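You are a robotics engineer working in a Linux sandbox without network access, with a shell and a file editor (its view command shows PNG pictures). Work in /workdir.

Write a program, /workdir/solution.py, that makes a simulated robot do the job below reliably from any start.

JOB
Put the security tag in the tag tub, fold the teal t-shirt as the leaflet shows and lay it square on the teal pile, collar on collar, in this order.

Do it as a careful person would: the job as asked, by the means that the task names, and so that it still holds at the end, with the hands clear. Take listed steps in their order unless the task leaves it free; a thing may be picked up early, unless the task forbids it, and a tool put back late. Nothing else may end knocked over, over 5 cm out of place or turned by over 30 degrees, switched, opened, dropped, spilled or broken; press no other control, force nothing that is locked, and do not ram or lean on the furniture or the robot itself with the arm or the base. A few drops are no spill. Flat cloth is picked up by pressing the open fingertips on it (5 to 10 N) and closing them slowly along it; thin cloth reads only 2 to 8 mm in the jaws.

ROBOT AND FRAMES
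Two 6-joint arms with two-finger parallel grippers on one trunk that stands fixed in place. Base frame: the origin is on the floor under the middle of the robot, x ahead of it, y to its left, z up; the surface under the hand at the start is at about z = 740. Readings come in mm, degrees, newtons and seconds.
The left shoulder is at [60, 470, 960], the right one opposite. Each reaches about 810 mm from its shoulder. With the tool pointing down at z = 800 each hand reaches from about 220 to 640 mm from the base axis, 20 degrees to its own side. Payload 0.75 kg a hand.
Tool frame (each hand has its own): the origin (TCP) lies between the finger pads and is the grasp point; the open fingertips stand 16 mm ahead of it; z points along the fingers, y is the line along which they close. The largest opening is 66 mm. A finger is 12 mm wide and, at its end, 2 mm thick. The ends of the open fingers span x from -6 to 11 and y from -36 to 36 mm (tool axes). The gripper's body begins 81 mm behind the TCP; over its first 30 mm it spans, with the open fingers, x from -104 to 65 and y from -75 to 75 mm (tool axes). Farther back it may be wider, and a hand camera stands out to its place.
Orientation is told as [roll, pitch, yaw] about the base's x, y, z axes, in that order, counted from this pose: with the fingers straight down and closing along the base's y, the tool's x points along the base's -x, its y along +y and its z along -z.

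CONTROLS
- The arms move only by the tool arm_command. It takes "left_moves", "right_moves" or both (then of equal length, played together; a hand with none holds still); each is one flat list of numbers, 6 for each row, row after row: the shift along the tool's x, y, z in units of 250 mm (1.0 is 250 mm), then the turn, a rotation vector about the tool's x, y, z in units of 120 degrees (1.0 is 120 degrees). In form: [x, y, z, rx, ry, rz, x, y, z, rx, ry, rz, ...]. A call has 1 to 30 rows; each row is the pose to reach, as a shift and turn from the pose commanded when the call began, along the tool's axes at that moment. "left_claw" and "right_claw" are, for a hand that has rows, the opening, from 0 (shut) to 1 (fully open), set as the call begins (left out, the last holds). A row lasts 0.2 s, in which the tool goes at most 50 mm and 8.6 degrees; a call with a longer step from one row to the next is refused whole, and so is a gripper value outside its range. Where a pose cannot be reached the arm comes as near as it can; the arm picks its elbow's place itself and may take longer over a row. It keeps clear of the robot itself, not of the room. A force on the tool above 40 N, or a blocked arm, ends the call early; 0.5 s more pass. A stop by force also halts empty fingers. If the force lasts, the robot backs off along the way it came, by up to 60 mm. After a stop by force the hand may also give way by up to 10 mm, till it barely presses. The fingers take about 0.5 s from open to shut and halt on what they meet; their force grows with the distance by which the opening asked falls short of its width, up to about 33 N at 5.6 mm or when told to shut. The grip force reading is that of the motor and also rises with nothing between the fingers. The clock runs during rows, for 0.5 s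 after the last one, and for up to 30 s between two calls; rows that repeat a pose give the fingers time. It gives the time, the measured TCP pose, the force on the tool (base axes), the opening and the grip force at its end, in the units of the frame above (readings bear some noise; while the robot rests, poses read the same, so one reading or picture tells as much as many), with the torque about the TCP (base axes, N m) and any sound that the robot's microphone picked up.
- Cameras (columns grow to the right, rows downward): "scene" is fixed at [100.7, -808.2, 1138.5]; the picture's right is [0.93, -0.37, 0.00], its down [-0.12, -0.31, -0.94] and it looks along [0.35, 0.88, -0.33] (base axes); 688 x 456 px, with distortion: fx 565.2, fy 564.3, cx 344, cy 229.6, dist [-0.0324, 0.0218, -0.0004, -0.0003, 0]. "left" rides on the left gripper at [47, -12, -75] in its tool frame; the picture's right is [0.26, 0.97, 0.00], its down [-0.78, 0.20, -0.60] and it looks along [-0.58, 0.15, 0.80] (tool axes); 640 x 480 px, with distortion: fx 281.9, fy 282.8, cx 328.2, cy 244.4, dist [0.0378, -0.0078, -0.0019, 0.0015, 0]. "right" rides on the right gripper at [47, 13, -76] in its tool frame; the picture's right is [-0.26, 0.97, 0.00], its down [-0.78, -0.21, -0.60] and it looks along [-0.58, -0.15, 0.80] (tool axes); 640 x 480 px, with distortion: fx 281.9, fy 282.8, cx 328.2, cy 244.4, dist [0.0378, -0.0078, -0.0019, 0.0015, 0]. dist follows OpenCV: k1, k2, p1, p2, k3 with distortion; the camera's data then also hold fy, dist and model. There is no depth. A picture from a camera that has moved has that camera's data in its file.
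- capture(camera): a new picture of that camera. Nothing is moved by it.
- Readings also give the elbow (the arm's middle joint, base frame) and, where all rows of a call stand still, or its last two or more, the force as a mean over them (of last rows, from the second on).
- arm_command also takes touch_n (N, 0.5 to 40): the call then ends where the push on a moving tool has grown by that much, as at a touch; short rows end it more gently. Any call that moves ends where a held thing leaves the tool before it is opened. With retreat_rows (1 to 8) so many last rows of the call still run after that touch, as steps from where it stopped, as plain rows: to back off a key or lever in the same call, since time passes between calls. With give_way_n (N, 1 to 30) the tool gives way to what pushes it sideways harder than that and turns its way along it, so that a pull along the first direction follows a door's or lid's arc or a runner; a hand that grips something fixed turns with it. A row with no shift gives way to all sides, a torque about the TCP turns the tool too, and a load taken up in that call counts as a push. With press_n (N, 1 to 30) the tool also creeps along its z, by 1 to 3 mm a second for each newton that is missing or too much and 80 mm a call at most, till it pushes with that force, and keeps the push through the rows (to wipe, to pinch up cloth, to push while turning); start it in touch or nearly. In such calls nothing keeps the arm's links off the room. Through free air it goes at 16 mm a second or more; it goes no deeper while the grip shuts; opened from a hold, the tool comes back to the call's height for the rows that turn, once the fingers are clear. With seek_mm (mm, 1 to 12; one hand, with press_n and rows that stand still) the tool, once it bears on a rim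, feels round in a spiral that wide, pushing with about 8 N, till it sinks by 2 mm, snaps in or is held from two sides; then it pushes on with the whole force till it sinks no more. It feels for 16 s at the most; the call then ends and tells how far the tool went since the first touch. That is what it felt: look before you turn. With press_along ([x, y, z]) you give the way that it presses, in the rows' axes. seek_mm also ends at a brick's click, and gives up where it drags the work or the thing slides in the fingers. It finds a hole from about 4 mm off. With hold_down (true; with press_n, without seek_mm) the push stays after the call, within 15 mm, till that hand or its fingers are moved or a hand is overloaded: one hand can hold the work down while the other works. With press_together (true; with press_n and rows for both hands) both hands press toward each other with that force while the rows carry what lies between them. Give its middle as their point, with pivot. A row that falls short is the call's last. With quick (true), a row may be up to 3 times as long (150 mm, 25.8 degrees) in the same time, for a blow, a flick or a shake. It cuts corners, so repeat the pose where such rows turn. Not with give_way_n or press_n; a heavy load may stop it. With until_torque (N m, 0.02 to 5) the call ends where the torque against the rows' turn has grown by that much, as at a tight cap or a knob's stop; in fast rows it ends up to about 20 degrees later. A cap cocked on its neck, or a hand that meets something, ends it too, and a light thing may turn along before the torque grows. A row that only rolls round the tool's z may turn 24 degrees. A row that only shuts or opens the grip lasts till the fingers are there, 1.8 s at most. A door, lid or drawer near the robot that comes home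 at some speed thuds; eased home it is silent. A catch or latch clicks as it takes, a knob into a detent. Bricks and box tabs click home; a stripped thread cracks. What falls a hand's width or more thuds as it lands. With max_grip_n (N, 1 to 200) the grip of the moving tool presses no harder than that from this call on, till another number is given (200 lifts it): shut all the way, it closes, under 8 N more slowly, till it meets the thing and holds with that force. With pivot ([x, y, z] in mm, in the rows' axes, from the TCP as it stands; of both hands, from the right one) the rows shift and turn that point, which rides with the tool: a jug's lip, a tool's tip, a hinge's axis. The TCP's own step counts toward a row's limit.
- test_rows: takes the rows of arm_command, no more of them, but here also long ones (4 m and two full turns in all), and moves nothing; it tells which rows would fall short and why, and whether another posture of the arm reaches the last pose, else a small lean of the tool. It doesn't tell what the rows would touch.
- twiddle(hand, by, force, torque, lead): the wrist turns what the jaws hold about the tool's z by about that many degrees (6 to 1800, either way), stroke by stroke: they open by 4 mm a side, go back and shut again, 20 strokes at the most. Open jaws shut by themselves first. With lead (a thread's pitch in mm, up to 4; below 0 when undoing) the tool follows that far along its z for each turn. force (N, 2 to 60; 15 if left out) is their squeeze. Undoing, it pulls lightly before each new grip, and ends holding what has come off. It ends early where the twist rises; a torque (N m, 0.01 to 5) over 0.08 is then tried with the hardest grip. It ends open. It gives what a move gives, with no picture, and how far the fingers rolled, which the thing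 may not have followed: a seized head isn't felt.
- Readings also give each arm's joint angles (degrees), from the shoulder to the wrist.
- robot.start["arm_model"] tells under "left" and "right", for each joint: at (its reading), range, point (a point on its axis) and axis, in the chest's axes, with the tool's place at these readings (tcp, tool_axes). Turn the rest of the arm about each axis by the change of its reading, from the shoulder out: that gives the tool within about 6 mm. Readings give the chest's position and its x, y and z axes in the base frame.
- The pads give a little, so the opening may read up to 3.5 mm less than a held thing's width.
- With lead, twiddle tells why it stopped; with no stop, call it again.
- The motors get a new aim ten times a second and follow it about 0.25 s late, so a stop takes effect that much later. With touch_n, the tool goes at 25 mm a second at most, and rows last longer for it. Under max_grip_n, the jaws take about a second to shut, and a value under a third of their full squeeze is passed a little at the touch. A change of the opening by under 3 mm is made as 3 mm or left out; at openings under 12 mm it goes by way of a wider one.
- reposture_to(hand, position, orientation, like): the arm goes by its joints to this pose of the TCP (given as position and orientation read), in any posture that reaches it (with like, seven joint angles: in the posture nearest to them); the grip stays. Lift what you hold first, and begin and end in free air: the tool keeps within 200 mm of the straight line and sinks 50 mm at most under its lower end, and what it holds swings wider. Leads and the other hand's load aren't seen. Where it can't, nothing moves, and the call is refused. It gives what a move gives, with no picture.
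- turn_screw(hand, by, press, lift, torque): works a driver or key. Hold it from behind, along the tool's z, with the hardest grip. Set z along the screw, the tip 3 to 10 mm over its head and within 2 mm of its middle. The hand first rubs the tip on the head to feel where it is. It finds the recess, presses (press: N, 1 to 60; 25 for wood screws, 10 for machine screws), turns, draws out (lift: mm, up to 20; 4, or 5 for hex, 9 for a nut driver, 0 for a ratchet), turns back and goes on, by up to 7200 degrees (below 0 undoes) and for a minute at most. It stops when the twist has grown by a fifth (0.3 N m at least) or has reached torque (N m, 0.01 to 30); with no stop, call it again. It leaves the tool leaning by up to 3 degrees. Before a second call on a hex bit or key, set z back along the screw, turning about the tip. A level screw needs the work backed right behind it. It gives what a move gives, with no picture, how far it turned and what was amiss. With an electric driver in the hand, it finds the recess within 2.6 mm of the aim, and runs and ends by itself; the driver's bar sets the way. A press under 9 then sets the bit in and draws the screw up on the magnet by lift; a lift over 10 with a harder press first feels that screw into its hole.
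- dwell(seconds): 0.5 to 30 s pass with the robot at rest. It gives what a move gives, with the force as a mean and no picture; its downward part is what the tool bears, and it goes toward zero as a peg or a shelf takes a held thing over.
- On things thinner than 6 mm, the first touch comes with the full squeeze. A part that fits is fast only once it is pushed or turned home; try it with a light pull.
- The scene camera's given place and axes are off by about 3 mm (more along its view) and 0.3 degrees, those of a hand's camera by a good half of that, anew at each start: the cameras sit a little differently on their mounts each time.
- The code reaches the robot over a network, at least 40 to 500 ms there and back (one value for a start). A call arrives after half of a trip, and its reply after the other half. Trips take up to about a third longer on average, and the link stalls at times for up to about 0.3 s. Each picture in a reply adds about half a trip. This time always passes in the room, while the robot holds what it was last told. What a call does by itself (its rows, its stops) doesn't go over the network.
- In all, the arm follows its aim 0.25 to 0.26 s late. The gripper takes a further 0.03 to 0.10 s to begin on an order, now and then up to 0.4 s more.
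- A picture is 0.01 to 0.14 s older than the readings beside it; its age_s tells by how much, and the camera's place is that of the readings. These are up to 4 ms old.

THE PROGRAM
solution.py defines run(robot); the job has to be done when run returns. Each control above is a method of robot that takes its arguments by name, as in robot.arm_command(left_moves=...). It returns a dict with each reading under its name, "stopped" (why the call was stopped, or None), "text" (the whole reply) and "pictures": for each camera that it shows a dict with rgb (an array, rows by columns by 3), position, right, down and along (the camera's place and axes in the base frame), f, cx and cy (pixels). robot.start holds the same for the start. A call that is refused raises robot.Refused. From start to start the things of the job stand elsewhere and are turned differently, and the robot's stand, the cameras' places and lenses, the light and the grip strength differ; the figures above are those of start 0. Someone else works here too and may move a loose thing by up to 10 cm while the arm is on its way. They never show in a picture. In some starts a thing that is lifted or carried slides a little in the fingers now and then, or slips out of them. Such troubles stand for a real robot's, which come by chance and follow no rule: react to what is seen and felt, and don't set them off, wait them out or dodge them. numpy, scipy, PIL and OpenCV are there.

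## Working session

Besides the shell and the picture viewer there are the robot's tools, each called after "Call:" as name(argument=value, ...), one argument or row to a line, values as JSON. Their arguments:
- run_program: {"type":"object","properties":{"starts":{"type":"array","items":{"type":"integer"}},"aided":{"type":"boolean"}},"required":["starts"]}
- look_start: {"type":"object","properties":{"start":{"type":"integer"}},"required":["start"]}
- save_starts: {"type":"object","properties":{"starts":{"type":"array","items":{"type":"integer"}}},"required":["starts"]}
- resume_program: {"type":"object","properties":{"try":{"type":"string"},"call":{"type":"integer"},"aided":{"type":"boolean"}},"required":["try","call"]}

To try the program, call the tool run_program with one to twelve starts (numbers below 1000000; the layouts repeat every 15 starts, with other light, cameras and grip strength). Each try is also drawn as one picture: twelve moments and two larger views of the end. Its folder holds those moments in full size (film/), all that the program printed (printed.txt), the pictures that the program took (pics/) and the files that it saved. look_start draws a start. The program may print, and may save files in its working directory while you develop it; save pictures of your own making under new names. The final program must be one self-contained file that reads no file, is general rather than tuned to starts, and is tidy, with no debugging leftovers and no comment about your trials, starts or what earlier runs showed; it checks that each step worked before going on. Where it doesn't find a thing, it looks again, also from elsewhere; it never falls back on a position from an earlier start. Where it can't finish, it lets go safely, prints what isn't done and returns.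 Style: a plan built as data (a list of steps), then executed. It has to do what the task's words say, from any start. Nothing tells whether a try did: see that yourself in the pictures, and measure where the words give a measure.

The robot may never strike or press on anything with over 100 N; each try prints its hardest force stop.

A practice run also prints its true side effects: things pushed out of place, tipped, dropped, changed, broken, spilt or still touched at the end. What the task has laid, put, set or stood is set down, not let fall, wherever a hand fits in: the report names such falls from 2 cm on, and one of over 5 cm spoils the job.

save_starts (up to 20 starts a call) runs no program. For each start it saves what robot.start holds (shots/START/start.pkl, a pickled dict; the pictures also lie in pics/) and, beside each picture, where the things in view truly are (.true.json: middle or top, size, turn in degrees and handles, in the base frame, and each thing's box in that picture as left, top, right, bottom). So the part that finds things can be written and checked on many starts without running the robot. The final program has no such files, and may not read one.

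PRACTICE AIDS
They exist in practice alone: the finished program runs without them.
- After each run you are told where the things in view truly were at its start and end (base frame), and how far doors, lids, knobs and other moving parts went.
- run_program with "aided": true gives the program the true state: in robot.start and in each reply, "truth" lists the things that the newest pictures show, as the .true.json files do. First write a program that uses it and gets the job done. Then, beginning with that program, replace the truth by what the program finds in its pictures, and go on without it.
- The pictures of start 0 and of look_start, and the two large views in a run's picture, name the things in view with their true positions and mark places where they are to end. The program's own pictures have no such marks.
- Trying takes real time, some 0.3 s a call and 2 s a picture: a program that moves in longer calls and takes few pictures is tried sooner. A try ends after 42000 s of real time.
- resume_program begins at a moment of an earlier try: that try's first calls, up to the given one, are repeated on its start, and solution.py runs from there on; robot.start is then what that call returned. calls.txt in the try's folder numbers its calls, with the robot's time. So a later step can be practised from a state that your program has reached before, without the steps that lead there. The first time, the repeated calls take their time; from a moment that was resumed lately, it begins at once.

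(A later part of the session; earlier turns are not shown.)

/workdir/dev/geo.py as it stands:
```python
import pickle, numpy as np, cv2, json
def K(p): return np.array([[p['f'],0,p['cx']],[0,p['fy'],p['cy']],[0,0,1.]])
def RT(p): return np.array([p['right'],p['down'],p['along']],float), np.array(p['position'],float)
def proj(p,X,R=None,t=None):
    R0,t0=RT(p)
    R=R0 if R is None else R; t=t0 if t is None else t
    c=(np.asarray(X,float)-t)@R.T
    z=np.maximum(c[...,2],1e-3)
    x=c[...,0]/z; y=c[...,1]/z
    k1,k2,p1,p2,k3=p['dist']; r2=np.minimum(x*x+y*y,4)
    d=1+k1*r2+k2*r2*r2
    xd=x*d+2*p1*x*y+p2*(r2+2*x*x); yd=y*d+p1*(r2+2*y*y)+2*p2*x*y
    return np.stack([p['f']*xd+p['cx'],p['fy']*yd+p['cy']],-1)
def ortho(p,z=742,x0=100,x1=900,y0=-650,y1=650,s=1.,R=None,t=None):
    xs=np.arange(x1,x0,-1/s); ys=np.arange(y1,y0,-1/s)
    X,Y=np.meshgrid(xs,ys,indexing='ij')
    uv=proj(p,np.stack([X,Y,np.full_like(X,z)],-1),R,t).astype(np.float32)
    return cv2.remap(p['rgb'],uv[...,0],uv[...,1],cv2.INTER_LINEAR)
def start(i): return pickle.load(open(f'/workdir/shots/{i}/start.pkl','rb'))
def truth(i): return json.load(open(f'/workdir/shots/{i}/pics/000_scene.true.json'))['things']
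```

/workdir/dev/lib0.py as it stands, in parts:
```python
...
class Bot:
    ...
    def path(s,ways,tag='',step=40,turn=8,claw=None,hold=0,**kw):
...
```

```bash
cd /workdir; ls runs; cut -c1-230 runs/004_*/printed.txt | grep -v ' cap '
```

```text
002_start0
003_start0
004_start0
004_start11
004_start4
004_start9
  1 t=1.9 w=1 v l p=[ 260.3  200.5 1125.8] o=[ 0.8  0.2 -0.2] dp=[ 0.3  0.5 -4.2] dr=[ 0.8  0.2 -0.2] F=[-1.1  3.  -5.6] g=66.0 gf=0.0 
  1 t=1.9 w=1 v r p=[ 261.6 -199.1 1128.5] o=[0. 0. 0.] dp=[ 1.6  0.9 -1.5] dr=[-0.  0.  0.] F=[7.  7.2 6. ] g=66.0 gf=0.0 
  4 t=4.6 w=7 v l p=[ 399.2  200.6 1130.6] o=[ 0.  11.7  0.1] dp=[-0.8  0.6  0.6] dr=[ 0.  -0.3  0.1] F=[-13.5   9.  -10.6] g=66.0 gf=0.2 
  4 t=4.6 w=7 v r p=[ 399.2 -200.8 1131.2] o=[ 0.1 12.1 -0.3] dp=[-0.8 -0.8  1.2] dr=[ 0.1  0.1 -0.3] F=[-13.8  -9.6 -11.2] g=66.0 gf=0.1 
  7 t=8.8 w=15 v l p=[ 381.7  298.5 1117.2] o=[ -0.2   0.3 -90.1] dp=[ 1.7 -1.5 -2.8] dr=[ 0.3  0.2 -0.1] F=[ 9.6 -6.8  5.9] g=66.0 gf=0.1 
  7 t=8.8 w=15 v r p=[ 381.3 -298.9 1117.7] o=[ 0.6 -0.3 89.9] dp=[ 1.3  1.1 -2.3] dr=[ 0.3  0.6 -0.1] F=[10.   5.5  5.9] g=66.0 gf=0.1 
 10 t=12.4 w=22 v l p=[ 330.1  151.2 1002.2] o=[  0.3  -0.4 -20.3] dp=[0.1 1.2 2.2] dr=[ 0.1 -0.5 -0.3] F=[-2.4  4.3  0.8] g=66.0 gf=0.1 
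 10 t=12.4 w=22 v r p=[ 330.4 -151.8 1002.5] o=[ 0.3 -0.1 19.9] dp=[ 0.4 -1.8  2.5] dr=[ 0.3  0.  -0.1] F=[-2.9 -4.5  0. ] g=66.0 gf=0.1 
 13 t=15.0 w=29 v l p=[452.1 198.3 924.5] o=[  0.2 -10.5 -35.1] dp=[ 2.1 -1.7  4.5] dr=[-0.1 -0.5 -0.1] F=[ 0.5 -0.7  4.2] g=66.0 gf=0.1 
 13 t=15.0 w=29 v r p=[ 450.5 -198.3  924.8] o=[  0.4 -10.8  34.7] dp=[0.5 1.7 4.8] dr=[ 0.8 -0.4 -0.2] F=[0.6 1.  3.6] g=66.0 gf=0.0 
 16 t=18.3 w=35 v l p=[330.5 327.9 899.6] o=[ -0.3  -0.3 -90. ] dp=[ 0.5 -2.1 -0.4] dr=[-0.3  0.3 -0. ] F=[ 6.9 -5.4 -1.9] g=66.0 gf=0.0 
 16 t=18.3 w=35 v r p=[ 329.6 -327.6  898.8] o=[ 0.4 -0.5 90.1] dp=[-0.4  2.4 -1.2] dr=[0.5 0.4 0.1] F=[ 4.1  3.8 -3.5] g=66.0 gf=0.1 
 19 t=22.3 w=44 v l p=[478.  328.8 900.2] o=[   0.2    0.  -170.1] dp=[-2.  -1.2  0.2] dr=[-0.2 -0.  -0.1] F=[-9.8  1.5 -0.9] g=66.0 gf=0.0 
 19 t=22.3 w=44 v r p=[ 476.6 -327.6  900.5] o=[ -0.7  -0.2 170.1] dp=[-3.4  2.4  0.5] dr=[0.7 0.1 0.1] F=[-10.9  -2.7  -1.3] g=66.0 gf=0.1 
 22 t=26.4 w=51 v l p=[402.9 251.4 946.1] o=[ -0.6   0.2 -90.2] dp=[ 2.9  1.4 -3.9] dr=[ 0.2  0.6 -0.2] F=[ 9.6 -4.7 -0.9] g=66.0 gf=0.1 
 22 t=26.4 w=51 v r p=[ 401.5 -249.7  945.5] o=[ 0.4 -0.4 90.2] dp=[ 1.5  0.3 -4.5] dr=[0.4 0.4 0.2] F=[ 8.7  4.9 -1. ] g=66.0 gf=0.0 
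 25 t=30.4 w=60 v l p=[303.4 299.6 949.1] o=[0.1 0.  0. ] dp=[ 3.4 -0.4 -0.9] dr=[ 0.1 -0.   0. ] F=[ 6.8 -3.9 -0.9] g=66.0 gf=0.0 
 25 t=30.4 w=60 v r p=[ 301.9 -298.8  949.4] o=[0.4 0.1 0.2] dp=[ 1.9  1.2 -0.6] dr=[0.4 0.1 0.2] F=[7.9 3.5 0.1] g=66.0 gf=0.0 
TEST 0 260 every row is in reach
TEST 0 240 every row is in reach
TEST 0 220 left hand would fall short: row 3 (row 3: the arm would meet the robot's body; short by 13.0 mm and 0.0 degrees; no clear posture reaches the last pose from here; it does with the tool turned by [-11.
TEST 0 200 left hand would fall short: row 3 (row 3: the arm would meet the robot's body; short by 33.0 mm and 0.0 degrees; no clear posture reaches the last pose from here; it does with the tool turned by [-11.
TEST 0 180 left hand would fall short: row 3 (row 3: the arm would meet the robot's body; short by 53.0 mm and 0.0 degrees; no clear posture reaches the last pose from here)
TEST 0 160 left hand would fall short: row 3 (row 3: the arm would meet the robot's body; short by 73.0 mm and 0.0 degrees; no clear posture reaches the last pose from here)
TEST -90 260 every row is in reach
TEST -90 240 left hand would fall short: row 3 (row 3: the arm would meet the robot's body; short by 8.0 mm and 0.0 degrees; no clear posture reaches the last pose from here; it does with the tool turned by [0.0, 
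TEST -90 220 left hand would fall short: row 3 (row 3: the arm would meet the robot's body; short by 28.0 mm and 0.0 degrees; no clear posture reaches the last pose from here; it does with the tool turned by [0.0,
TEST -90 200 left hand would fall short: row 3 (row 3: the arm would meet the robot's body; short by 48.0 mm and 0.0 degrees; no clear posture reaches the last pose from here)
TEST -90 180 left hand would fall short: row 3 (row 3: the arm would meet the robot's body; short by 68.0 mm and 0.0 degrees; no clear posture reaches the last pose from here)
TEST -90 160 left hand would fall short: row 3 (row 3: the arm would meet the robot's body; short by 88.0 mm and 0.0 degrees; no clear posture reaches the last pose from here)
TEST 90 260 every row is in reach
TEST 90 240 left hand would fall short: row 3 (row 3: the arm would meet the robot's body; short by 9.0 mm and 0.0 degrees; no clear posture reaches the last pose from here; it does with the tool turned by [-11.0
TEST 90 220 left hand would fall short: row 3 (row 3: the arm would meet the robot's body; short by 28.0 mm and 0.0 degrees; no clear posture reaches the last pose from here; it does with the tool turned by [0.0,
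TEST 90 200 left hand would fall short: row 3 (row 3: the arm would meet the robot's body; short by 48.0 mm and 0.0 degrees; no clear posture reaches the last pose from here)
TEST 90 180 left hand would fall short: row 3 (row 3: the arm would meet the robot's body; short by 68.0 mm and 0.0 degrees; no clear posture reaches the last pose from here)
TEST 90 160 left hand would fall short: row 3 (row 3: the arm would meet the robot's body; short by 88.0 mm and 0.0 degrees; no clear posture reaches the last pose from here)
TEST -170 260 every row is in reach
TEST -170 240 every row is in reach
TEST -170 220 every row is in reach
TEST -170 200 left hand would fall short: row 3 (row 3: the arm would meet the robot's body; short by 10.0 mm and 0.0 degrees; no clear posture reaches the last pose from here; it does with the tool turned by [-3.0
TEST -170 180 left hand would fall short: row 3 (row 3: the arm would meet the robot's body; short by 30.0 mm and 0.0 degrees; no clear posture reaches the last pose from here)
TEST -170 160 left hand would fall short: row 3 (row 3: the arm would meet the robot's body; short by 50.0 mm and 0.0 degrees; no clear posture reaches the last pose from here)
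 26 t=39.2 w=69 v l p=[447.3 555.8 898.4] o=[-0.8  0.1  0.1] dp=[-2.7 -4.2 -1.6] dr=[-0.8  0.1  0.1] F=[-9.5 -2.1 -0.9] g=33.0 gf=0.1 
 27 t=41.0 w=70 v l p=[453.4 557.4 772.8] o=[-0.7 -0.6  0.2] dp=[ 3.4 -2.6  2.8] dr=[-0.7 -0.6  0.2] F=[1.4 0.3 2.8] g=33.0 gf=0.0 
 28 t=42.4 w=71 down l p=[453.4 557.2 761.9] o=[-0.6 -0.6  0.3] dp=[ 3.4 -2.8  1.9] dr=[-0.6 -0.6  0.3] F=[ 1.5 -0.5  3.5] g=33.0 gf=0.1 
[1.43, 0.2, 3.61]
 29 t=43.8 w=72 down l p=[453.3 557.6 756.8] o=[-0.6 -0.7  0.3] dp=[ 3.3 -2.4  2.8] dr=[-0.6 -0.7  0.3] F=[0.8 0.9 4.7] g=33.0 gf=0.4 
[0.8, 0.43, 4.69]
 30 t=45.1 w=73 down l p=[453.5 557.8 756.5] o=[-0.6 -0.7  0.3] dp=[ 3.5 -2.2  8.5] dr=[-0.6 -0.7  0.3] F=[-3.3 -1.4 16.9] g=33.0 gf=0.1 
[-3.36, -0.29, 16.94]
 31 t=46.5 w=74 down l p=[453.6 557.6 756.2] o=[-0.6 -0.8  0.3] dp=[ 3.6 -2.4 14.2] dr=[-0.6 -0.8  0.3] F=[-12.7  -1.6  30. ] g=32.8 gf=0.1 
[-11.54, -2.06, 28.25]
 32 t=47.8 w=75 down l p=[453.3 557.3 756.7] o=[-0.7 -0.7  0.4] dp=[ 3.3 -2.7 20.7] dr=[-0.7 -0.7  0.4] F=[-0.9 -0.5  4.6] g=32.9 gf=0.0 stopped in row 3 (left hand): the force on the tool passed i
[-16.98, -2.71, 36.56]
 33 t=49.4 w=77 down l p=[453.6 557.7 756.2] o=[-0.7 -0.8  0.4] dp=[ 3.6 -2.3 26.2] dr=[-0.7 -0.8  0.4] F=[-15.9  -3.7  27.7] g=32.7 gf=0.1 
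[-14.55, -3.5, 26.54]
 34 t=50.9 w=78 v l p=[448.8 556.6 855.3] o=[-1.1  0.3  0.1] dp=[-1.2 -3.4  5.3] dr=[-1.1  0.3  0.1] F=[ 0.6 -0.1 -4.6] g=33.0 gf=0.0 
 35 t=52.3 w=79 v l p=[455.9 559.2 794.1] o=[-0.5 -1.4  0.3] dp=[ 5.9 -0.8 19.1] dr=[-0.5 -1.4  0.3] F=[ 0.  -0.3  4. ] g=33.0 gf=0.1 
 36 t=54.3 w=81 press l p=[456.7 559.4 776.3] o=[-0.5 -1.5  0.4] dp=[ 6.7 -0.6  1.3] dr=[-0.5 -1.5  0.4] F=[1.3 1.2 4.1] g=33.0 gf=0.0 
 37 t=55.5 w=82 still l p=[456.8 559.4 776.2] o=[-0.5 -1.5  0.4] dp=[ 6.  -0.8 19. ] dr=[-0.5 -1.5  0.4] F=[0.8 0.1 3.2] g=33.0 gf=0.1 
 38 t=56.8 w=83 shut l p=[456.3 559.6 771.4] o=[-0.4 -1.6  0.3] dp=[ 5.5 -0.6 14.2] dr=[-0.4 -1.6  0.3] F=[ 0.2 -0.2  3.5] g=0.0 gf=25.5 
 39 t=58.4 w=85 v l p=[447.8 557.1 856. ] o=[-0.8  0.1  0.1] dp=[-2.2 -2.9  6. ] dr=[-0.8  0.1  0.1] F=[ 0.1  0.2 -5.1] g=0.0 gf=26.1 
 40 t=59.6 w=85 v l p=[454.9 559.2 819.1] o=[-0.3 -1.6  0.2] dp=[ 4.9 -0.8 19.1] dr=[-0.3 -1.6  0.2] F=[1.7 0.2 3.3] g=0.0 gf=26.0 
  1 t=2.5 w=2 v l p=[ 260.6  200.  1124.4] o=[ 1.   0.1 -0.1] dp=[ 0.6  0.  -5.6] dr=[ 1.   0.1 -0.1] F=[ 0.3  2.7 -4.5] g=66.0 gf=0.1 
  1 t=2.5 w=2 v r p=[ 260.1 -198.1 1128.6] o=[-0.1  0.1  0.1] dp=[ 0.1  1.9 -1.4] dr=[-0.1  0.1  0.1] F=[4.2 8.5 4.4] g=66.0 gf=0.1 
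  4 t=5.0 w=8 v l p=[ 398.7  198.7 1133.7] o=[ 0.  10.6  0.2] dp=[-1.3 -1.3  3.7] dr=[ 0.  -1.4  0.2] F=[-1.3 -0.2  1.9] g=66.0 gf=0.0 
  4 t=5.0 w=8 v r p=[ 398.  -200.9 1130.7] o=[ 0.4 12.3 -0.1] dp=[-2.  -0.9  0.7] dr=[ 0.4  0.3 -0.2] F=[-16.6 -10.2 -11.4] g=66.0 gf=0.1 
  7 t=9.1 w=16 v l p=[ 380.3  296.9 1118.9] o=[  0.    0.5 -89.7] dp=[ 0.3 -3.1 -1.1] dr=[0.5 0.  0.3] F=[10.7 -6.8  5.1] g=66.0 gf=0.1 
  7 t=9.1 w=16 v r p=[ 382.  -298.2 1117. ] o=[ 0.5 -0.5 90. ] dp=[ 2.   1.8 -3. ] dr=[0.5 0.5 0. ] F=[9.6 6.7 7.4] g=66.0 gf=0.0 
 10 t=12.6 w=23 v l p=[ 331.6  152.5 1002.4] o=[  0.5  -0.6 -20.2] dp=[1.6 2.5 2.4] dr=[ 0.3 -0.7 -0.2] F=[-0.9  1.9  2.1] g=66.0 gf=0.1 
 10 t=12.6 w=23 v r p=[ 331.2 -149.9 1005.9] o=[ 0.8 -0.8 20.1] dp=[1.2 0.1 5.9] dr=[ 1.  -0.5  0.1] F=[ 1.3 -0.8  3.6] g=66.0 gf=0.0 
 13 t=15.1 w=30 v l p=[451.2 199.2 924.8] o=[  0.3 -10.4 -34.7] dp=[ 1.2 -0.8  4.8] dr=[ 0.  -0.5  0.4] F=[-0.5 -0.6  3.9] g=66.0 gf=0.0 
 13 t=15.1 w=30 v r p=[ 448.7 -196.5  924.7] o=[  0.5 -10.3  34.9] dp=[-1.3  3.5  4.7] dr=[ 0.6  0.  -0. ] F=[-0.2  0.7  2.3] g=66.0 gf=0.0 
 16 t=18.2 w=37 v l p=[330.6 327.5 899.7] o=[  0.2   0.2 -90. ] dp=[ 0.6 -2.5 -0.3] dr=[ 0.2 -0.2 -0. ] F=[ 6.1 -5.4 -1.2] g=66.0 gf=0.1 
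 16 t=18.2 w=37 v r p=[ 330.6 -325.   897.9] o=[ 0.5 -0.6 90.1] dp=[ 0.6  5.  -2.1] dr=[0.6 0.5 0.1] F=[ 7.1  5.3 -1.8] g=66.0 gf=0.0 
 19 t=22.3 w=46 v l p=[477.7 328.8 901.6] o=[   0.     0.1 -170. ] dp=[-2.3 -1.2  1.6] dr=[ 0.  -0.1  0. ] F=[-10.8   2.8  -0.3] g=66.0 gf=0.0 
 19 t=22.3 w=46 v r p=[ 475.7 -325.9  898.5] o=[ -0.9  -0.6 170.3] dp=[-4.3  4.1 -1.5] dr=[1.  0.4 0.3] F=[-9.3 -0.5 -0.1] g=66.0 gf=0.1 
 22 t=26.4 w=54 v l p=[403.6 250.9 946.7] o=[  0.1   0.4 -89.8] dp=[ 3.6  0.9 -3.3] dr=[ 0.4 -0.1  0.2] F=[10.4 -5.  -1. ] g=66.0 gf=0.1 
 22 t=26.4 w=54 v r p=[ 400.7 -250.8  944.6] o=[ 1.1 -0.2 89.9] dp=[ 0.7 -0.8 -5.4] dr=[ 0.2  1.1 -0.1] F=[ 6.7  2.8 -1.7] g=66.0 gf=0.0 
 25 t=30.3 w=62 v l p=[303.4 300.6 950.2] o=[ 0.2 -0.3  0.1] dp=[3.4 0.6 0.2] dr=[ 0.2 -0.3  0.1] F=[ 7.7 -3.2  0.6] g=66.0 gf=0.1 
 25 t=30.3 w=62 v r p=[ 302.6 -299.1  949.6] o=[ 0.6  0.3 -0.1] dp=[ 2.6  0.9 -0.4] dr=[ 0.6  0.3 -0.1] F=[8.5 3.9 0.6] g=66.0 gf=0.0 
TEST 0 260 every row is in reach
TEST 0 240 every row is in reach
TEST 0 220 left hand would fall short: row 3 (row 3: the arm would meet the robot's body; short by 13.0 mm and 0.0 degrees; no clear posture reaches the last pose from here; it does with the tool turned by [-11.
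TEST 0 200 left hand would fall short: row 3 (row 3: the arm would meet the robot's body; short by 33.0 mm and 0.0 degrees; no clear posture reaches the last pose from here; it does with the tool turned by [-11.
TEST 0 180 left hand would fall short: row 3 (row 3: the arm would meet the robot's body; short by 53.0 mm and 0.0 degrees; no clear posture reaches the last pose from here; it does with the tool turned by [0.0,
TEST 0 160 left hand would fall short: row 3 (row 3: the arm would meet the robot's body; short by 73.0 mm and 0.0 degrees; no clear posture reaches the last pose from here)
TEST -90 260 every row is in reach
TEST -90 240 left hand would fall short: row 3 (row 3: the arm would meet the robot's body; short by 8.0 mm and 0.0 degrees; no clear posture reaches the last pose from here; it does with the tool turned by [0.0, 
TEST -90 220 left hand would fall short: row 3 (row 3: the arm would meet the robot's body; short by 28.0 mm and 0.0 degrees; no clear posture reaches the last pose from here; it does with the tool turned by [0.0,
TEST -90 200 left hand would fall short: row 3 (row 3: the arm would meet the robot's body; short by 47.0 mm and 0.0 degrees; no clear posture reaches the last pose from here)
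TEST -90 180 left hand would fall short: row 3 (row 3: the arm would meet the robot's body; short by 68.0 mm and 0.0 degrees; no clear posture reaches the last pose from here)
TEST -90 160 left hand would fall short: row 3 (row 3: the arm would meet the robot's body; short by 88.0 mm and 0.0 degrees; no clear posture reaches the last pose from here)
TEST 90 260 every row is in reach
TEST 90 240 left hand would fall short: row 3 (row 3: the arm would meet the robot's body; short by 8.0 mm and 0.0 degrees; no clear posture reaches the last pose from here; it does with the tool turned by [-11.0
TEST 90 220 left hand would fall short: row 3 (row 3: the arm would meet the robot's body; short by 28.0 mm and 0.0 degrees; no clear posture reaches the last pose from here; it does with the tool turned by [0.0,
TEST 90 200 left hand would fall short: row 3 (row 3: the arm would meet the robot's body; short by 48.0 mm and 0.0 degrees; no clear posture reaches the last pose from here)
TEST 90 180 left hand would fall short: row 3 (row 3: the arm would meet the robot's body; short by 68.0 mm and 0.0 degrees; no clear posture reaches the last pose from here)
TEST 90 160 left hand would fall short: row 3 (row 3: the arm would meet the robot's body; short by 88.0 mm and 0.0 degrees; no clear posture reaches the last pose from here)
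TEST -170 260 every row is in reach
TEST -170 240 every row is in reach
TEST -170 220 every row is in reach
TEST -170 200 left hand would fall short: row 3 (row 3: the arm would meet the robot's body; short by 9.0 mm and 0.0 degrees; no clear posture reaches the last pose from here; it does with the tool turned by [-3.0,
TEST -170 180 left hand would fall short: row 3 (row 3: the arm would meet the robot's body; short by 29.0 mm and 0.0 degrees; no clear posture reaches the last pose from here)
TEST -170 160 left hand would fall short: row 3 (row 3: the arm would meet the robot's body; short by 49.0 mm and 0.0 degrees; no clear posture reaches the last pose from here)
 26 t=38.8 w=71 v l p=[447.2 556.6 901.2] o=[-0.3 -0.2  0.4] dp=[-2.8 -3.4  1.2] dr=[-0.3 -0.2  0.4] F=[-8.3 -2.2 -0.2] g=32.8 gf=0.0 
 27 t=40.6 w=73 v l p=[454.1 557.8 776.2] o=[-0.2 -0.8  0.4] dp=[ 4.1 -2.2  6.2] dr=[-0.2 -0.8  0.4] F=[1.3 0.1 4.1] g=32.8 gf=0.1 
 28 t=41.9 w=74 down l p=[453.9 558.  764.8] o=[-0.3 -0.6  0.4] dp=[ 3.9 -2.   4.8] dr=[-0.3 -0.6  0.4] F=[-0.4 -0.8  3.7] g=32.8 gf=0.1 
[-0.16, -0.23, 3.16]
 29 t=43.3 w=74 down l p=[454.3 558.2 759. ] o=[-0.2 -0.8  0.4] dp=[ 4.3 -1.8  5. ] dr=[-0.2 -0.8  0.4] F=[-1.2  0.   2.4] g=32.8 gf=0.1 
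[0.66, -0.55, 3.48]
 30 t=44.7 w=75 down l p=[454.3 558.  756.5] o=[-0.2 -0.7  0.4] dp=[ 4.3 -2.   8.5] dr=[-0.2 -0.7  0.4] F=[-3.  -0.1 13.2] g=32.8 gf=0.1 
[-3.09, -0.21, 11.42]
< truncated lines 121-144 >
....3 w=33 v l p=[329.3 326.  898.9] o=[  0.   -0.2 -90. ] dp=[-0.7 -4.  -1.1] dr=[-0.2  0.  -0. ] F=[ 7.4 -6.9 -0.7] g=66.0 gf=0.1 
 16 t=14.3 w=33 v r p=[ 330.3 -326.5  898.6] o=[ 0.3 -0.4 89.5] dp=[ 0.3  3.5 -1.4] dr=[ 0.4  0.3 -0.5] F=[ 6.8  5.  -1.8] g=66.0 gf=0.0 
 19 t=17.6 w=41 v l p=[477.2 328.4 900.1] o=[   0.5   -0.3 -169.8] dp=[-2.8 -1.6  0.1] dr=[-0.5  0.2  0.2] F=[-8.5  1.6  0.1] g=66.0 gf=0.0 
 19 t=17.6 w=41 v r p=[ 476.1 -326.9  899.7] o=[ -0.8  -0.4 169.9] dp=[-3.9  3.1 -0.3] dr=[ 0.9  0.3 -0.1] F=[-10.3  -1.2   0.1] g=66.0 gf=0.1 
 22 t=20.8 w=48 v l p=[402.7 249.8 945.8] o=[ -0.2   0.  -90.1] dp=[ 2.7 -0.2 -4.2] dr=[ 0.   0.2 -0.1] F=[ 9.4 -5.6 -1.1] g=66.0 gf=0.0 
 22 t=20.8 w=48 v r p=[ 400.8 -248.4  945.3] o=[ 0.6 -0.3 90.2] dp=[ 0.8  1.6 -4.7] dr=[0.3 0.6 0.2] F=[ 8.6  5.4 -0.7] g=66.0 gf=0.1 
 25 t=24.1 w=56 v l p=[301.8 298.9 950. ] o=[ 0.   0.2 -0.3] dp=[ 1.8 -1.1  0. ] dr=[ 0.   0.2 -0.3] F=[ 8.1 -3.9  0.5] g=66.0 gf=0.0 
 25 t=24.1 w=56 v r p=[ 301.  -300.5  949.2] o=[0.3 0.3 0.1] dp=[ 1.  -0.5 -0.8] dr=[0.3 0.3 0.1] F=[6.9 3.9 0.1] g=66.0 gf=0.1 
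TEST 0 260 every row is in reach
TEST 0 240 every row is in reach
TEST 0 220 left hand would fall short: row 3 (row 3: the arm would meet the robot's body; short by 13.0 mm and 0.0 degrees; no clear posture reaches the last pose from here; it does with the tool turned by [-11.
TEST 0 200 left hand would fall short: row 3 (row 3: the arm would meet the robot's body; short by 33.0 mm and 0.0 degrees; no clear posture reaches the last pose from here; it does with the tool turned by [-11.
TEST 0 180 left hand would fall short: row 3 (row 3: the arm would meet the robot's body; short by 53.0 mm and 0.0 degrees; no clear posture reaches the last pose from here)
TEST 0 160 left hand would fall short: row 3 (row 3: the arm would meet the robot's body; short by 73.0 mm and 0.0 degrees; no clear posture reaches the last pose from here)
TEST -90 260 every row is in reach
TEST -90 240 left hand would fall short: row 3 (row 3: the arm would meet the robot's body; short by 6.0 mm and 0.0 degrees; no clear posture reaches the last pose from here; it does with the tool turned by [0.0, 
TEST -90 220 left hand would fall short: row 3 (row 3: the arm would meet the robot's body; short by 25.0 mm and 0.0 degrees; no clear posture reaches the last pose from here; it does with the tool turned by [0.0,
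TEST -90 200 left hand would fall short: row 3 (row 3: the arm would meet the robot's body; short by 46.0 mm and 0.0 degrees; no clear posture reaches the last pose from here)
TEST -90 180 left hand would fall short: row 3 (row 3: the arm would meet the robot's body; short by 65.0 mm and 0.0 degrees; no clear posture reaches the last pose from here)
TEST -90 160 left hand would fall short: row 3 (row 3: the arm would meet the robot's body; short by 85.0 mm and 0.0 degrees; no clear posture reaches the last pose from here)
TEST 90 260 every row is in reach
TEST 90 240 left hand would fall short: row 3 (row 3: the arm would meet the robot's body; short by 8.0 mm and 0.0 degrees; no clear posture reaches the last pose from here; it does with the tool turned by [-11.0
TEST 90 220 left hand would fall short: row 3 (row 3: the arm would meet the robot's body; short by 27.0 mm and 0.0 degrees; no clear posture reaches the last pose from here; it does with the tool turned by [0.0,
TEST 90 200 left hand would fall short: row 3 (row 3: the arm would meet the robot's body; short by 47.0 mm and 0.0 degrees; no clear posture reaches the last pose from here)
TEST 90 180 left hand would fall short: row 3 (row 3: the arm would meet the robot's body; short by 67.0 mm and 0.0 degrees; no clear posture reaches the last pose from here)
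TEST 90 160 left hand would fall short: row 3 (row 3: the arm would meet the robot's body; short by 87.0 mm and 0.0 degrees; no clear posture reaches the last pose from here)
TEST -170 260 every row is in reach
TEST -170 240 every row is in reach
TEST -170 220 every row is in reach
TEST -170 200 left hand would fall short: row 3 (row 3: the arm would meet the robot's body; short by 10.0 mm and 0.0 degrees; no clear posture reaches the last pose from here; it does with the tool turned by [-3.0
TEST -170 180 left hand would fall short: row 3 (row 3: the arm would meet the robot's body; short by 31.0 mm and 0.0 degrees; no clear posture reaches the last pose from here)
TEST -170 160 left hand would fall short: row 3 (row 3: the arm would meet the robot's body; short by 50.0 mm and 0.0 degrees; no clear posture reaches the last pose from here)
 26 t=28.1 w=61 v l p=[444.7 555.7 896.4] o=[-1.   0.4  0.1] dp=[-5.3 -4.3 -3.6] dr=[-1.   0.4  0.1] F=[-8.7 -3.5 -1.1] g=33.1 gf=0.1 
 27 t=29.7 w=63 v l p=[453.8 557.2 771.6] o=[-0.9 -0.3  0.4] dp=[ 3.8 -2.8  1.6] dr=[-0.9 -0.3  0.4] F=[2.6 0.7 3. ] g=33.1 gf=0.1 
 28 t=30.9 w=63 down l p=[453.8 556.8 760.6] o=[-0.9 -0.4  0.3] dp=[ 3.8 -3.2  0.6] dr=[-0.9 -0.4  0.3] F=[0.9 0.9 3.9] g=33.1 gf=0.0 
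[2.06, 0.52, 3.68]
 29 t=32.1 w=65 down l p=[453.7 556.9 756.5] o=[-0.9 -0.4  0.3] dp=[ 3.7 -3.1  2.5] dr=[-0.9 -0.4  0.3] F=[ 0.8 -0.1  8.1] g=33.1 gf=0.2 
[0.1, 0.63, 7.02]
 30 t=33.3 w=66 down l p=[453.9 557.2 756. ] o=[-0.8 -0.4  0.3] dp=[ 3.9 -2.8  8. ] dr=[-0.8 -0.4  0.3] F=[-6.2  0.6 20.3] g=32.9 gf=0.0 
[-6.77, -0.38, 19.82]
 31 t=34.4 w=67 down l p=[453.9 557.4 755.6] o=[-0.8 -0.5  0.3] dp=[ 3.9 -2.6 13.6] dr=[-0.8 -0.5  0.3] F=[-11.8  -1.2  29.9] g=32.6 gf=0.0 
[-10.67, -0.9, 29.38]
 32 t=35.4 w=67 down l p=[453.7 557.2 756.5] o=[-0.9 -0.4  0.4] dp=[ 3.7 -2.8 20.5] dr=[-0.9 -0.4  0.4] F=[-4.  -0.8  4.6] g=32.9 gf=0.1 stopped in row 3 (left hand): the force on the tool passed i
[-16.44, -1.91, 38.71]
 33 t=36.8 w=68 down l p=[453.9 557.6 756. ] o=[-0.9 -0.5  0.4] dp=[ 3.9 -2.4 26. ] dr=[-0.9 -0.5  0.4] F=[-13.4  -3.2  26.9] g=32.4 gf=0.0 
[-12.75, -2.93, 26.16]
 34 t=38.2 w=70 v l p=[450.8 557.8 854.3] o=[-1.3  0.7  0.2] dp=[ 0.8 -2.2  4.3] dr=[-1.3  0.7  0.2] F=[-0.8 -1.4 -6.3] g=33.1 gf=0.1 
 35 t=39.4 w=71 v l p=[457.2 559.8 793.9] o=[-0.8 -1.1  0.4] dp=[ 7.2 -0.2 18.9] dr=[-0.8 -1.1  0.4] F=[ 1.4 -0.2  3.2] g=33.1 gf=0.1 
 36 t=41.2 w=72 press l p=[458.  559.8 776. ] o=[-0.8 -1.1  0.5] dp=[ 8.  -0.2  1. ] dr=[-0.8 -1.1  0.5] F=[ 1.4 -0.4  3.2] g=33.1 gf=0.0 
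 37 t=42.2 w=73 still l p=[458.  559.8 776. ] o=[-0.8 -1.1  0.5] dp=[ 7.2 -0.2 18.9] dr=[-0.8 -1.1  0.5] F=[0.6 1.  3.8] g=33.1 gf=0.0 
 38 t=43.3 w=74 shut l p=[457.6 560.2 770.7] o=[-0.7 -1.   0.5] dp=[ 6.8  0.2 13.6] dr=[-0.7 -1.   0.5] F=[0.2 2.  4.3] g=0.0 gf=16.0 
 39 t=44.8 w=75 v l p=[448.4 557.8 856.3] o=[-1.2  0.7  0.3] dp=[-1.6 -2.2  6.3] dr=[-1.2  0.7  0.3] F=[-0.2  1.  -6.4] g=0.0 gf=16.5 
 40 t=45.8 w=76 v l p=[456.4 560.2 821. ] o=[-0.6 -1.2  0.4] dp=[ 6.4  0.2 21. ] dr=[-0.6 -1.2  0.4] F=[2.  0.1 3.5] g=0.0 gf=16.7 
  1 t=1.7 w=1 v l p=[ 260.9  202.8 1123.5] o=[0.9 0.6 0. ] dp=[ 0.9  2.8 -6.5] dr=[ 0.9  0.6 -0. ] F=[ 1.5  0.  -5.3] g=66.1 gf=0.0 
  1 t=1.7 w=1 v r p=[ 260.4 -198.4 1128.9] o=[0.  0.2 0.1] dp=[ 0.4  1.6 -1.1] dr=[-0.   0.2  0.1] F=[5.2 9.6 5.9] g=66.1 gf=0.0 
  4 t=4.7 w=8 v l p=[ 397.1  199.6 1131.1] o=[ 0.  12.2  0.1] dp=[-2.9 -0.4  1.1] dr=[-0.   0.2  0.1] F=[-14.4   8.8 -10.3] g=66.1 gf=0.0 
  4 t=4.7 w=8 v r p=[ 400.7 -202.4 1131.2] o=[ 0.7 12.  -0.4] dp=[ 0.7 -2.4  1.2] dr=[ 0.7 -0.  -0.5] F=[-13.6  -8.1  -9.8] g=66.1 gf=0.0 
  7 t=9.3 w=15 v l p=[ 381.5  297.3 1116.7] o=[ -0.7  -0.1 -89.9] dp=[ 1.5 -2.7 -3.3] dr=[-0.1  0.7  0.1] F=[ 9.2 -7.1  6.2] g=66.1 gf=0.0 
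  7 t=9.3 w=15 v r p=[ 381.5 -299.2 1116.8] o=[ 0.6 -0.3 90. ] dp=[ 1.5  0.8 -3.2] dr=[0.3 0.6 0. ] F=[9.3 6.2 5.2] g=66.1 gf=0.0 
 10 t=13.3 w=23 v l p=[ 331.9  151.6 1004.9] o=[ -0.4  -0.5 -20.2] dp=[1.9 1.6 4.9] dr=[-0.5 -0.3 -0.2] F=[-1.3  1.9  2. ] g=66.1 gf=0.1 
 10 t=13.3 w=23 v r p=[ 331.1 -152.7 1002.6] o=[ 0.7 -0.5 20. ] dp=[ 1.1 -2.7  2.6] dr=[ 0.8 -0.2  0. ] F=[2.3 1.1 2.8] g=66.1 gf=0.0 
 13 t=16.2 w=29 v l p=[450.5 197.3 925.8] o=[ -0.5 -10.3 -34.6] dp=[ 0.5 -2.7  5.8] dr=[-0.6  0.   0.3] F=[ 0.6 -0.6  3.6] g=66.1 gf=0.1 
 13 t=16.2 w=29 v r p=[ 449.2 -198.2  921.4] o=[  0.5 -10.   34.6] dp=[-0.8  1.8  1.4] dr=[ 0.4  0.3 -0.3] F=[-3.5 -2.6  1.7] g=66.1 gf=0.1 
 16 t=19.8 w=37 v l p=[330.1 324.9 899.8] o=[ -0.3  -0.4 -90. ] dp=[ 0.1 -5.1 -0.2] dr=[-0.4  0.3 -0. ] F=[ 6.7 -6.6 -1.2] g=66.1 gf=0.0 
 16 t=19.8 w=37 v r p=[ 329.5 -327.   899.2] o=[ 0.5 -0.8 90.1] dp=[-0.5  3.  -0.8] dr=[0.8 0.5 0.1] F=[ 7.   5.3 -2.5] g=66.1 gf=0.0 
 19 t=24.1 w=45 v l p=[475.8 325.7 900.1] o=[   0.5   -0.5 -169.8] dp=[-4.2 -4.3  0.1] dr=[-0.6  0.4  0.2] F=[-9.5  3.  -0.5] g=66.1 gf=0.0 
 19 t=24.1 w=45 v r p=[ 476.7 -327.   899.3] o=[ -0.7  -0.6 170. ] dp=[-3.3  3.  -0.7] dr=[ 0.8  0.5 -0. ] F=[-10.3  -3.3  -1.4] g=66.1 gf=0.1 
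 22 t=28.5 w=53 v l p=[402.  250.  945.7] o=[ -0.5  -0.2 -89.9] dp=[ 2.   0.  -4.3] dr=[-0.2  0.5  0.1] F=[ 9.8 -4.6 -1.6] g=66.1 gf=0.0 
 22 t=28.5 w=53 v r p=[ 401.8 -249.6  944.7] o=[ 0.9 -0.4 90.3] dp=[ 1.8  0.4 -5.3] dr=[0.4 0.9 0.3] F=[ 8.1  4.4 -1.2] g=66.1 gf=0.0 
 25 t=32.9 w=61 v l p=[301.1 300.1 949.5] o=[-0.4  0.1  0. ] dp=[ 1.1  0.1 -0.5] dr=[-0.4  0.1  0. ] F=[ 9.3 -3.3  0.4] g=66.1 gf=0.0 
 25 t=32.9 w=61 v r p=[ 302.3 -298.9  949.7] o=[0.3 0.6 0.1] dp=[ 2.3  1.1 -0.3] dr=[0.3 0.6 0.1] F=[ 8.1  4.2 -1.2] g=66.1 gf=0.0 
TEST 0 260 every row is in reach
TEST 0 240 every row is in reach
TEST 0 220 left hand would fall short: row 3 (row 3: the arm would meet the robot's body; short by 14.0 mm and 0.0 degrees; no clear posture reaches the last pose from here; it does with the tool turned by [-11.
TEST 0 200 left hand would fall short: row 3 (row 3: the arm would meet the robot's body; short by 34.0 mm and 0.0 degrees; no clear posture reaches the last pose from here; it does with the tool turned by [-11.
TEST 0 180 left hand would fall short: row 3 (row 3: the arm would meet the robot's body; short by 54.0 mm and 0.0 degrees; no clear posture reaches the last pose from here)
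TEST 0 160 left hand would fall short: row 3 (row 3: the arm would meet the robot's body; short by 73.0 mm and 0.0 degrees; no clear posture reaches the last pose from here)
TEST -90 260 every row is in reach
TEST -90 240 left hand would fall short: row 3 (row 3: the arm would meet the robot's body; short by 6.0 mm and 0.0 degrees; no clear posture reaches the last pose from here; it does with the tool turned by [0.0, 
TEST -90 220 left hand would fall short: row 3 (row 3: the arm would meet the robot's body; short by 23.0 mm and 0.0 degrees; no clear posture reaches the last pose from here; it does with the tool turned by [0.0,
TEST -90 200 left hand would fall short: row 3 (row 3: the arm would meet the robot's body; short by 42.0 mm and 0.0 degrees; no clear posture reaches the last pose from here)
TEST -90 180 left hand would fall short: row 3 (row 3: the arm would meet the robot's body; short by 63.0 mm and 0.0 degrees; no clear posture reaches the last pose from here)
TEST -90 160 left hand would fall short: row 3 (row 3: the arm would meet the robot's body; short by 82.0 mm and 0.0 degrees; no clear posture reaches the last pose from here)
TEST 90 260 every row is in reach
TEST 90 240 left hand would fall short: row 3 (row 3: the arm would meet the robot's body; short by 8.0 mm and 0.0 degrees; no clear posture reaches the last pose from here; it does with the tool turned by [-11.0
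TEST 90 220 left hand would fall short: row 3 (row 3: the arm would meet the robot's body; short by 27.0 mm and 0.0 degrees; no clear posture reaches the last pose from here; it does with the tool turned by [-21.
TEST 90 200 left hand would fall short: row 3 (row 3: the arm would meet the robot's body; short by 47.0 mm and 0.0 degrees; no clear posture reaches the last pose from here)
TEST 90 180 left hand would fall short: row 3 (row 3: the arm would meet the robot's body; short by 67.0 mm and 0.0 degrees; no clear posture reaches the last pose from here)
TEST 90 160 left hand would fall short: row 3 (row 3: the arm would meet the robot's body; short by 87.0 mm and 0.0 degrees; no clear posture reaches the last pose from here)
TEST -170 260 every row is in reach
TEST -170 240 every row is in reach
TEST -170 220 every row is in reach
TEST -170 200 left hand would fall short: row 3 (row 3: the arm would meet the robot's body; short by 11.0 mm and 0.0 degrees; no clear posture reaches the last pose from here; it does with the tool turned by [-3.0
TEST -170 180 left hand would fall short: row 3 (row 3: the arm would meet the robot's body; short by 32.0 mm and 0.0 degrees; no clear posture reaches the last pose from here)
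TEST -170 160 left hand would fall short: row 3 (row 3: the arm would meet the robot's body; short by 51.0 mm and 0.0 degrees; no clear posture reaches the last pose from here)
 26 t=44.0 w=72 v l p=[446.1 555.4 894.2] o=[-1.2  0.6  0.1] dp=[-3.9 -4.6 -5.8] dr=[-1.2  0.6  0.1] F=[-9.  -2.3  0.2] g=32.9 gf=0.0 
 27 t=45.8 w=73 v l p=[450.5 556.6 769.3] o=[-1.1 -0.1  0.3] dp=[ 0.5 -3.4 -0.7] dr=[-1.1 -0.1  0.3] F=[1.2 0.3 3.3] g=32.9 gf=0.0 
 28 t=47.3 w=74 down l p=[450.7 556.4 759.5] o=[-1.1 -0.1  0.3] dp=[ 0.7 -3.6 -0.5] dr=[-1.1 -0.1  0.3] F=[2.1 0.2 3.2] g=32.9 gf=0.1 
[1.32, 0.01, 3.56]
 29 t=48.8 w=75 down l p=[450.2 556.4 756.2] o=[-1.1 -0.1  0.3] dp=[ 0.2 -3.6  2.2] dr=[-1.1 -0.1  0.3] F=[-2.2  0.3 10.8] g=32.9 gf=0.2 
[-2.5, 0.25, 9.87]
 30 t=50.3 w=76 down l p=[450.4 556.7 755.9] o=[-1.  -0.1  0.3] dp=[ 0.4 -3.3  7.9] dr=[-1.  -0.1  0.3] F=[-7.  -0.7 23.3] g=32.9 gf=0.1 
[-6.2, -0.99, 22.47]
 31 t=51.7 w=77 down l p=[450.5 556.9 755.8] o=[-1.  -0.2  0.3] dp=[ 0.5 -3.1 13.8] dr=[-1.  -0.2  0.3] F=[-13.1  -1.7  33.2] g=32.5 gf=0.0 
[-12.03, -1.35, 32.6]
 32 t=53.0 w=79 down l p=[450.2 556.4 756.2] o=[-1.1 -0.1  0.3] dp=[ 0.2 -3.6 20.2] dr=[-1.1 -0.1  0.3] F=[-1.4  0.   3.4] g=32.9 gf=0.1 stopped in row 2 (left hand): the force on the tool passed i
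[-12.03, -1.35, 32.6]
 33 t=54.6 w=80 down l p=[450.6 557.  755.7] o=[-1.  -0.2  0.4] dp=[ 0.6 -3.  25.7] dr=[-1.  -0.2  0.4] F=[-14.5  -3.6  27.2] g=32.5 gf=0.1 
[-12.92, -3.53, 26.91]
 34 t=56.3 w=81 v l p=[446.7 555.8 855.7] o=[-1.3  0.9 -0.2] dp=[-3.3 -4.2  5.7] dr=[-1.3  0.9 -0.2] F=[ 0.4 -0.8 -5.9] g=32.9 gf=0.0 
 35 t=57.8 w=82 v l p=[453.9 558.2 792.5] o=[-0.7 -0.9  0. ] dp=[ 3.9 -1.8 17.5] dr=[-0.7 -0.9 -0. ] F=[1.8 0.9 2.7] g=32.9 gf=0.1 
 36 t=59.9 w=85 press l p=[454.8 558.2 774.7] o=[-0.7 -0.9  0.1] dp=[ 4.8 -1.8 -0.3] dr=[-0.7 -0.9  0.1] F=[2.  0.9 2.1] g=32.9 gf=0.0 
 37 t=61.1 w=86 still l p=[454.9 558.2 774.6] o=[-0.7 -0.9  0.1] dp=[ 4.  -1.8 17.4] dr=[-0.7 -0.9  0.1] F=[1.6 0.5 3.8] g=32.9 gf=0.1 
 38 t=62.6 w=87 shut l p=[454.9 557.3 769.1] o=[-1.  -0.8  0.2] dp=[ 4.  -2.7 11.9] dr=[-1.  -0.8  0.2] F=[1.3 0.9 3.6] g=0.0 gf=26.1 
 39 t=64.3 w=88 v l p=[445.2 557.1 853.3] o=[-1.5  0.9  0.1] dp=[-4.8 -2.9  3.3] dr=[-1.5  0.9  0.1] F=[-0.5 -1.3 -5.9] g=0.0 gf=25.6 
 40 t=65.5 w=90 v l p=[453.1 559.7 817.1] o=[-1.  -0.9  0.3] dp=[ 3.1 -0.3 17.1] dr=[-1.  -0.9  0.3] F=[ 1.7 -0.8  3.1] g=0.0 gf=25.8 
```

```bash
cd /workdir; cat > dev/camerr.py <<'E'
import sys; sys.path.insert(0,'dev')
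from geo import *
from scipy.optimize import least_squares
from scipy.spatial.transform import Rotation as Rot
np.set_printoptions(precision=1,suppress=True,linewidth=200)
def corners(t):
    s=np.array(t['size'])/2; R=Rot.from_euler('z',t['yaw'],degrees=True).as_matrix()
    return np.array([[a,b,c] for a in(-1,1) for b in(-1,1) for c in(-1,1)])*s@R.T+t['centre']
for st in [0,4,9,11]:
    L=pickle.load(open(f'runs/004_start{st}/log.pkl','rb'))
    for d in L:
        for c,p in d['pics'].items():
            T=[t for t in d['truth'] if 'box' in t and 'size' in t and len(t['size'])==3 and 'leaf' not in t['name']]
            T=[t for t in T if t['box'][0]>0 and t['box'][1]>0 and t['box'][2]<640 and t['box'][3]<480]
            if not T: continue
            out=[]
            for t in T:
                uv=proj(p,corners(t)); out.append(np.r_[uv.min(0),uv.max(0)]-t['box'])
            if st in(0,11): print(st,c,p['position'].round(),[o.round().tolist() for o in out][:3])
E
python3 dev/camerr.py | cut -c1-170
```

```text
(no output)
```

```bash
cd /workdir; python3 -c "
import pickle
L=pickle.load(open('runs/004_start0/log.pkl','rb'))
d=L[1]; print({k:(v if k not in('text','truth','cmd') else '') for k,v in d.items()}); print(str(d['truth'])[:600]); print(d['text'][:300])
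"; ls runs/004_start0/pics | head -12; cat runs/004_start0/pics/002_left.json
```

```text
{'stopped': None, 'text': '', 'taken': '', 'truth': '', 'tag': 'cap left ', 'cmd': '', 'pics': {'left': {'position': array([ 213.9,  187.3, 1201. ]), 'right': array([-0.2527,  0.9675,  0.0146]), 'down': array([0.7788, 0.1945, 0.5965]), 'along': array([ 0.5742,  0.1621, -0.8026]), 'f': 281.9, 'cx': 328.2, 'cy': 244.4, 'fy': 282.8, 'dist': array([ 0.0378, -0.0078, -0.0019,  0.0015,  0.    ]), 'model': 'radial', 'age_s': 0.024, 'rgb': array([[[219, 173, 145],
        [220, 174, 147],
        [217, 172, 145],
        ...,
        [ 67,  62,  63],
        [ 67,  62,  62],
        [ 66,  62,  62]],

       [[222, 174, 148],
        [222, 175, 148],
        [219, 173, 146],
        ...,
        [ 68,  63,  63],
        [ 68,  63,  63],
        [ 67,  62,  63]],

       [[222, 173, 147],
        [222, 173, 147],
        [219, 172, 145],
        ...,
        [ 67,  62,  62],
        [ 67,  62,  62],
        [ 68,  62,  62]],

       ...,

       [[ 64,  56,  52],
        [ 64,  55,  53],
        [ 65,  56,  53],
        ...,
        [ 58,  54,  53],
        [ 57,  54,  53],
        [ 57,  55,  53]],

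       [[ 65,  57,  54],
        [ 64,  56,  53],
        [ 64,  56,  53],
        ...,
        [ 58,  54,  52],
        [ 58,  55,  53],
        [ 58,  54,  53]],

       [[ 65,  58,  56],
        [ 64,  56,  53],
        [ 64,  56,  53],
        ...,
        [ 58,  55,  53],
        [ 57,  55,  53],
        [ 57,  54,  53]]], shape=(480, 640, 3), dtype=uint8)}}}
[{'name': 'security tag', 'centre': [411.0, 321.0, 751.0], 'size': [60.0, 25.0, 23.0], 'yaw': -129.0, 'tilt': 0, 'foot_top_z': [740.0, 763.0]}, {'name': 'tag tub', 'top': [371.0, -288.0, 744.0], 'size': [124.0, 74.0], 'yaw': -61.0}, {'name': 'teal t-shirt', 'centre': [501.0, 142.0, 744.0], 'corners': [[690.0, 96.0, 742.0], [532.0, 388.0, 742.0], [276.0, 265.0, 751.0], [609.0, -124.0, 743.0]], 'top_z': 758.0, 'own_corners': [[294.0, 305.0, 745.0], [593.0, 162.0, 747.0], [618.0, -115.0, 743.0], [543.0, 382.0, 741.0]], 'lies_open': 0.75, 'neck': [666.0, 147.0, 742.0]}, {'name': 'tag tub', 'centre
taken
000_left.json
000_left.png
000_right.json
000_right.png
000_scene.json
000_scene.png
002_left.json
002_left.png
003_right.json
003_right.png
005_left.json
005_left.png
{"position": [213.9, 187.3, 1201.0], "right": [-0.2527, 0.9675, 0.0146], "down": [0.7788, 0.1945, 0.5965], "along": [0.5742, 0.1621, -0.8026], "f": 281.9, "cx": 328.2, "cy": 244.4, "fy": 282.8, "dist": [0.0378, -0.0078, -0.0019, 0.0015, 0], "model": "radial", "age_s": 0.024}
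```

```bash
cd /workdir; cat > dev/o2.py <<'E'
import sys; sys.path.insert(0,'dev')
from geo import *
st=int(sys.argv[1]); ims=[]
L=pickle.load(open(f'runs/004_start{st}/log.pkl','rb'))
T=truth(st)
for d in L:
    for c,p in d['pics'].items():
        sc=0.42
        im=ortho(p,s=sc,x0=100,x1=800,y0=-560,y1=560)[:,:,::-1].copy()
        for t in T:
            pts=t.get('own_corners',[])+([t['neck']] if 'neck' in t else [])+([t['centre']] if 'centre' in t and 'tag' in t['name'] else [])
            for q in pts: cv2.circle(im,(int((560-q[1])*sc),int((800-q[0])*sc)),2,(0,0,255),-1)
        ims.append(im)
cv2.imwrite('dev/z.png',np.vstack([np.hstack(ims[i:i+4]) for i in range(0,16,4)]))
E
python3 dev/o2.py 11
```

```text
(no output)
```

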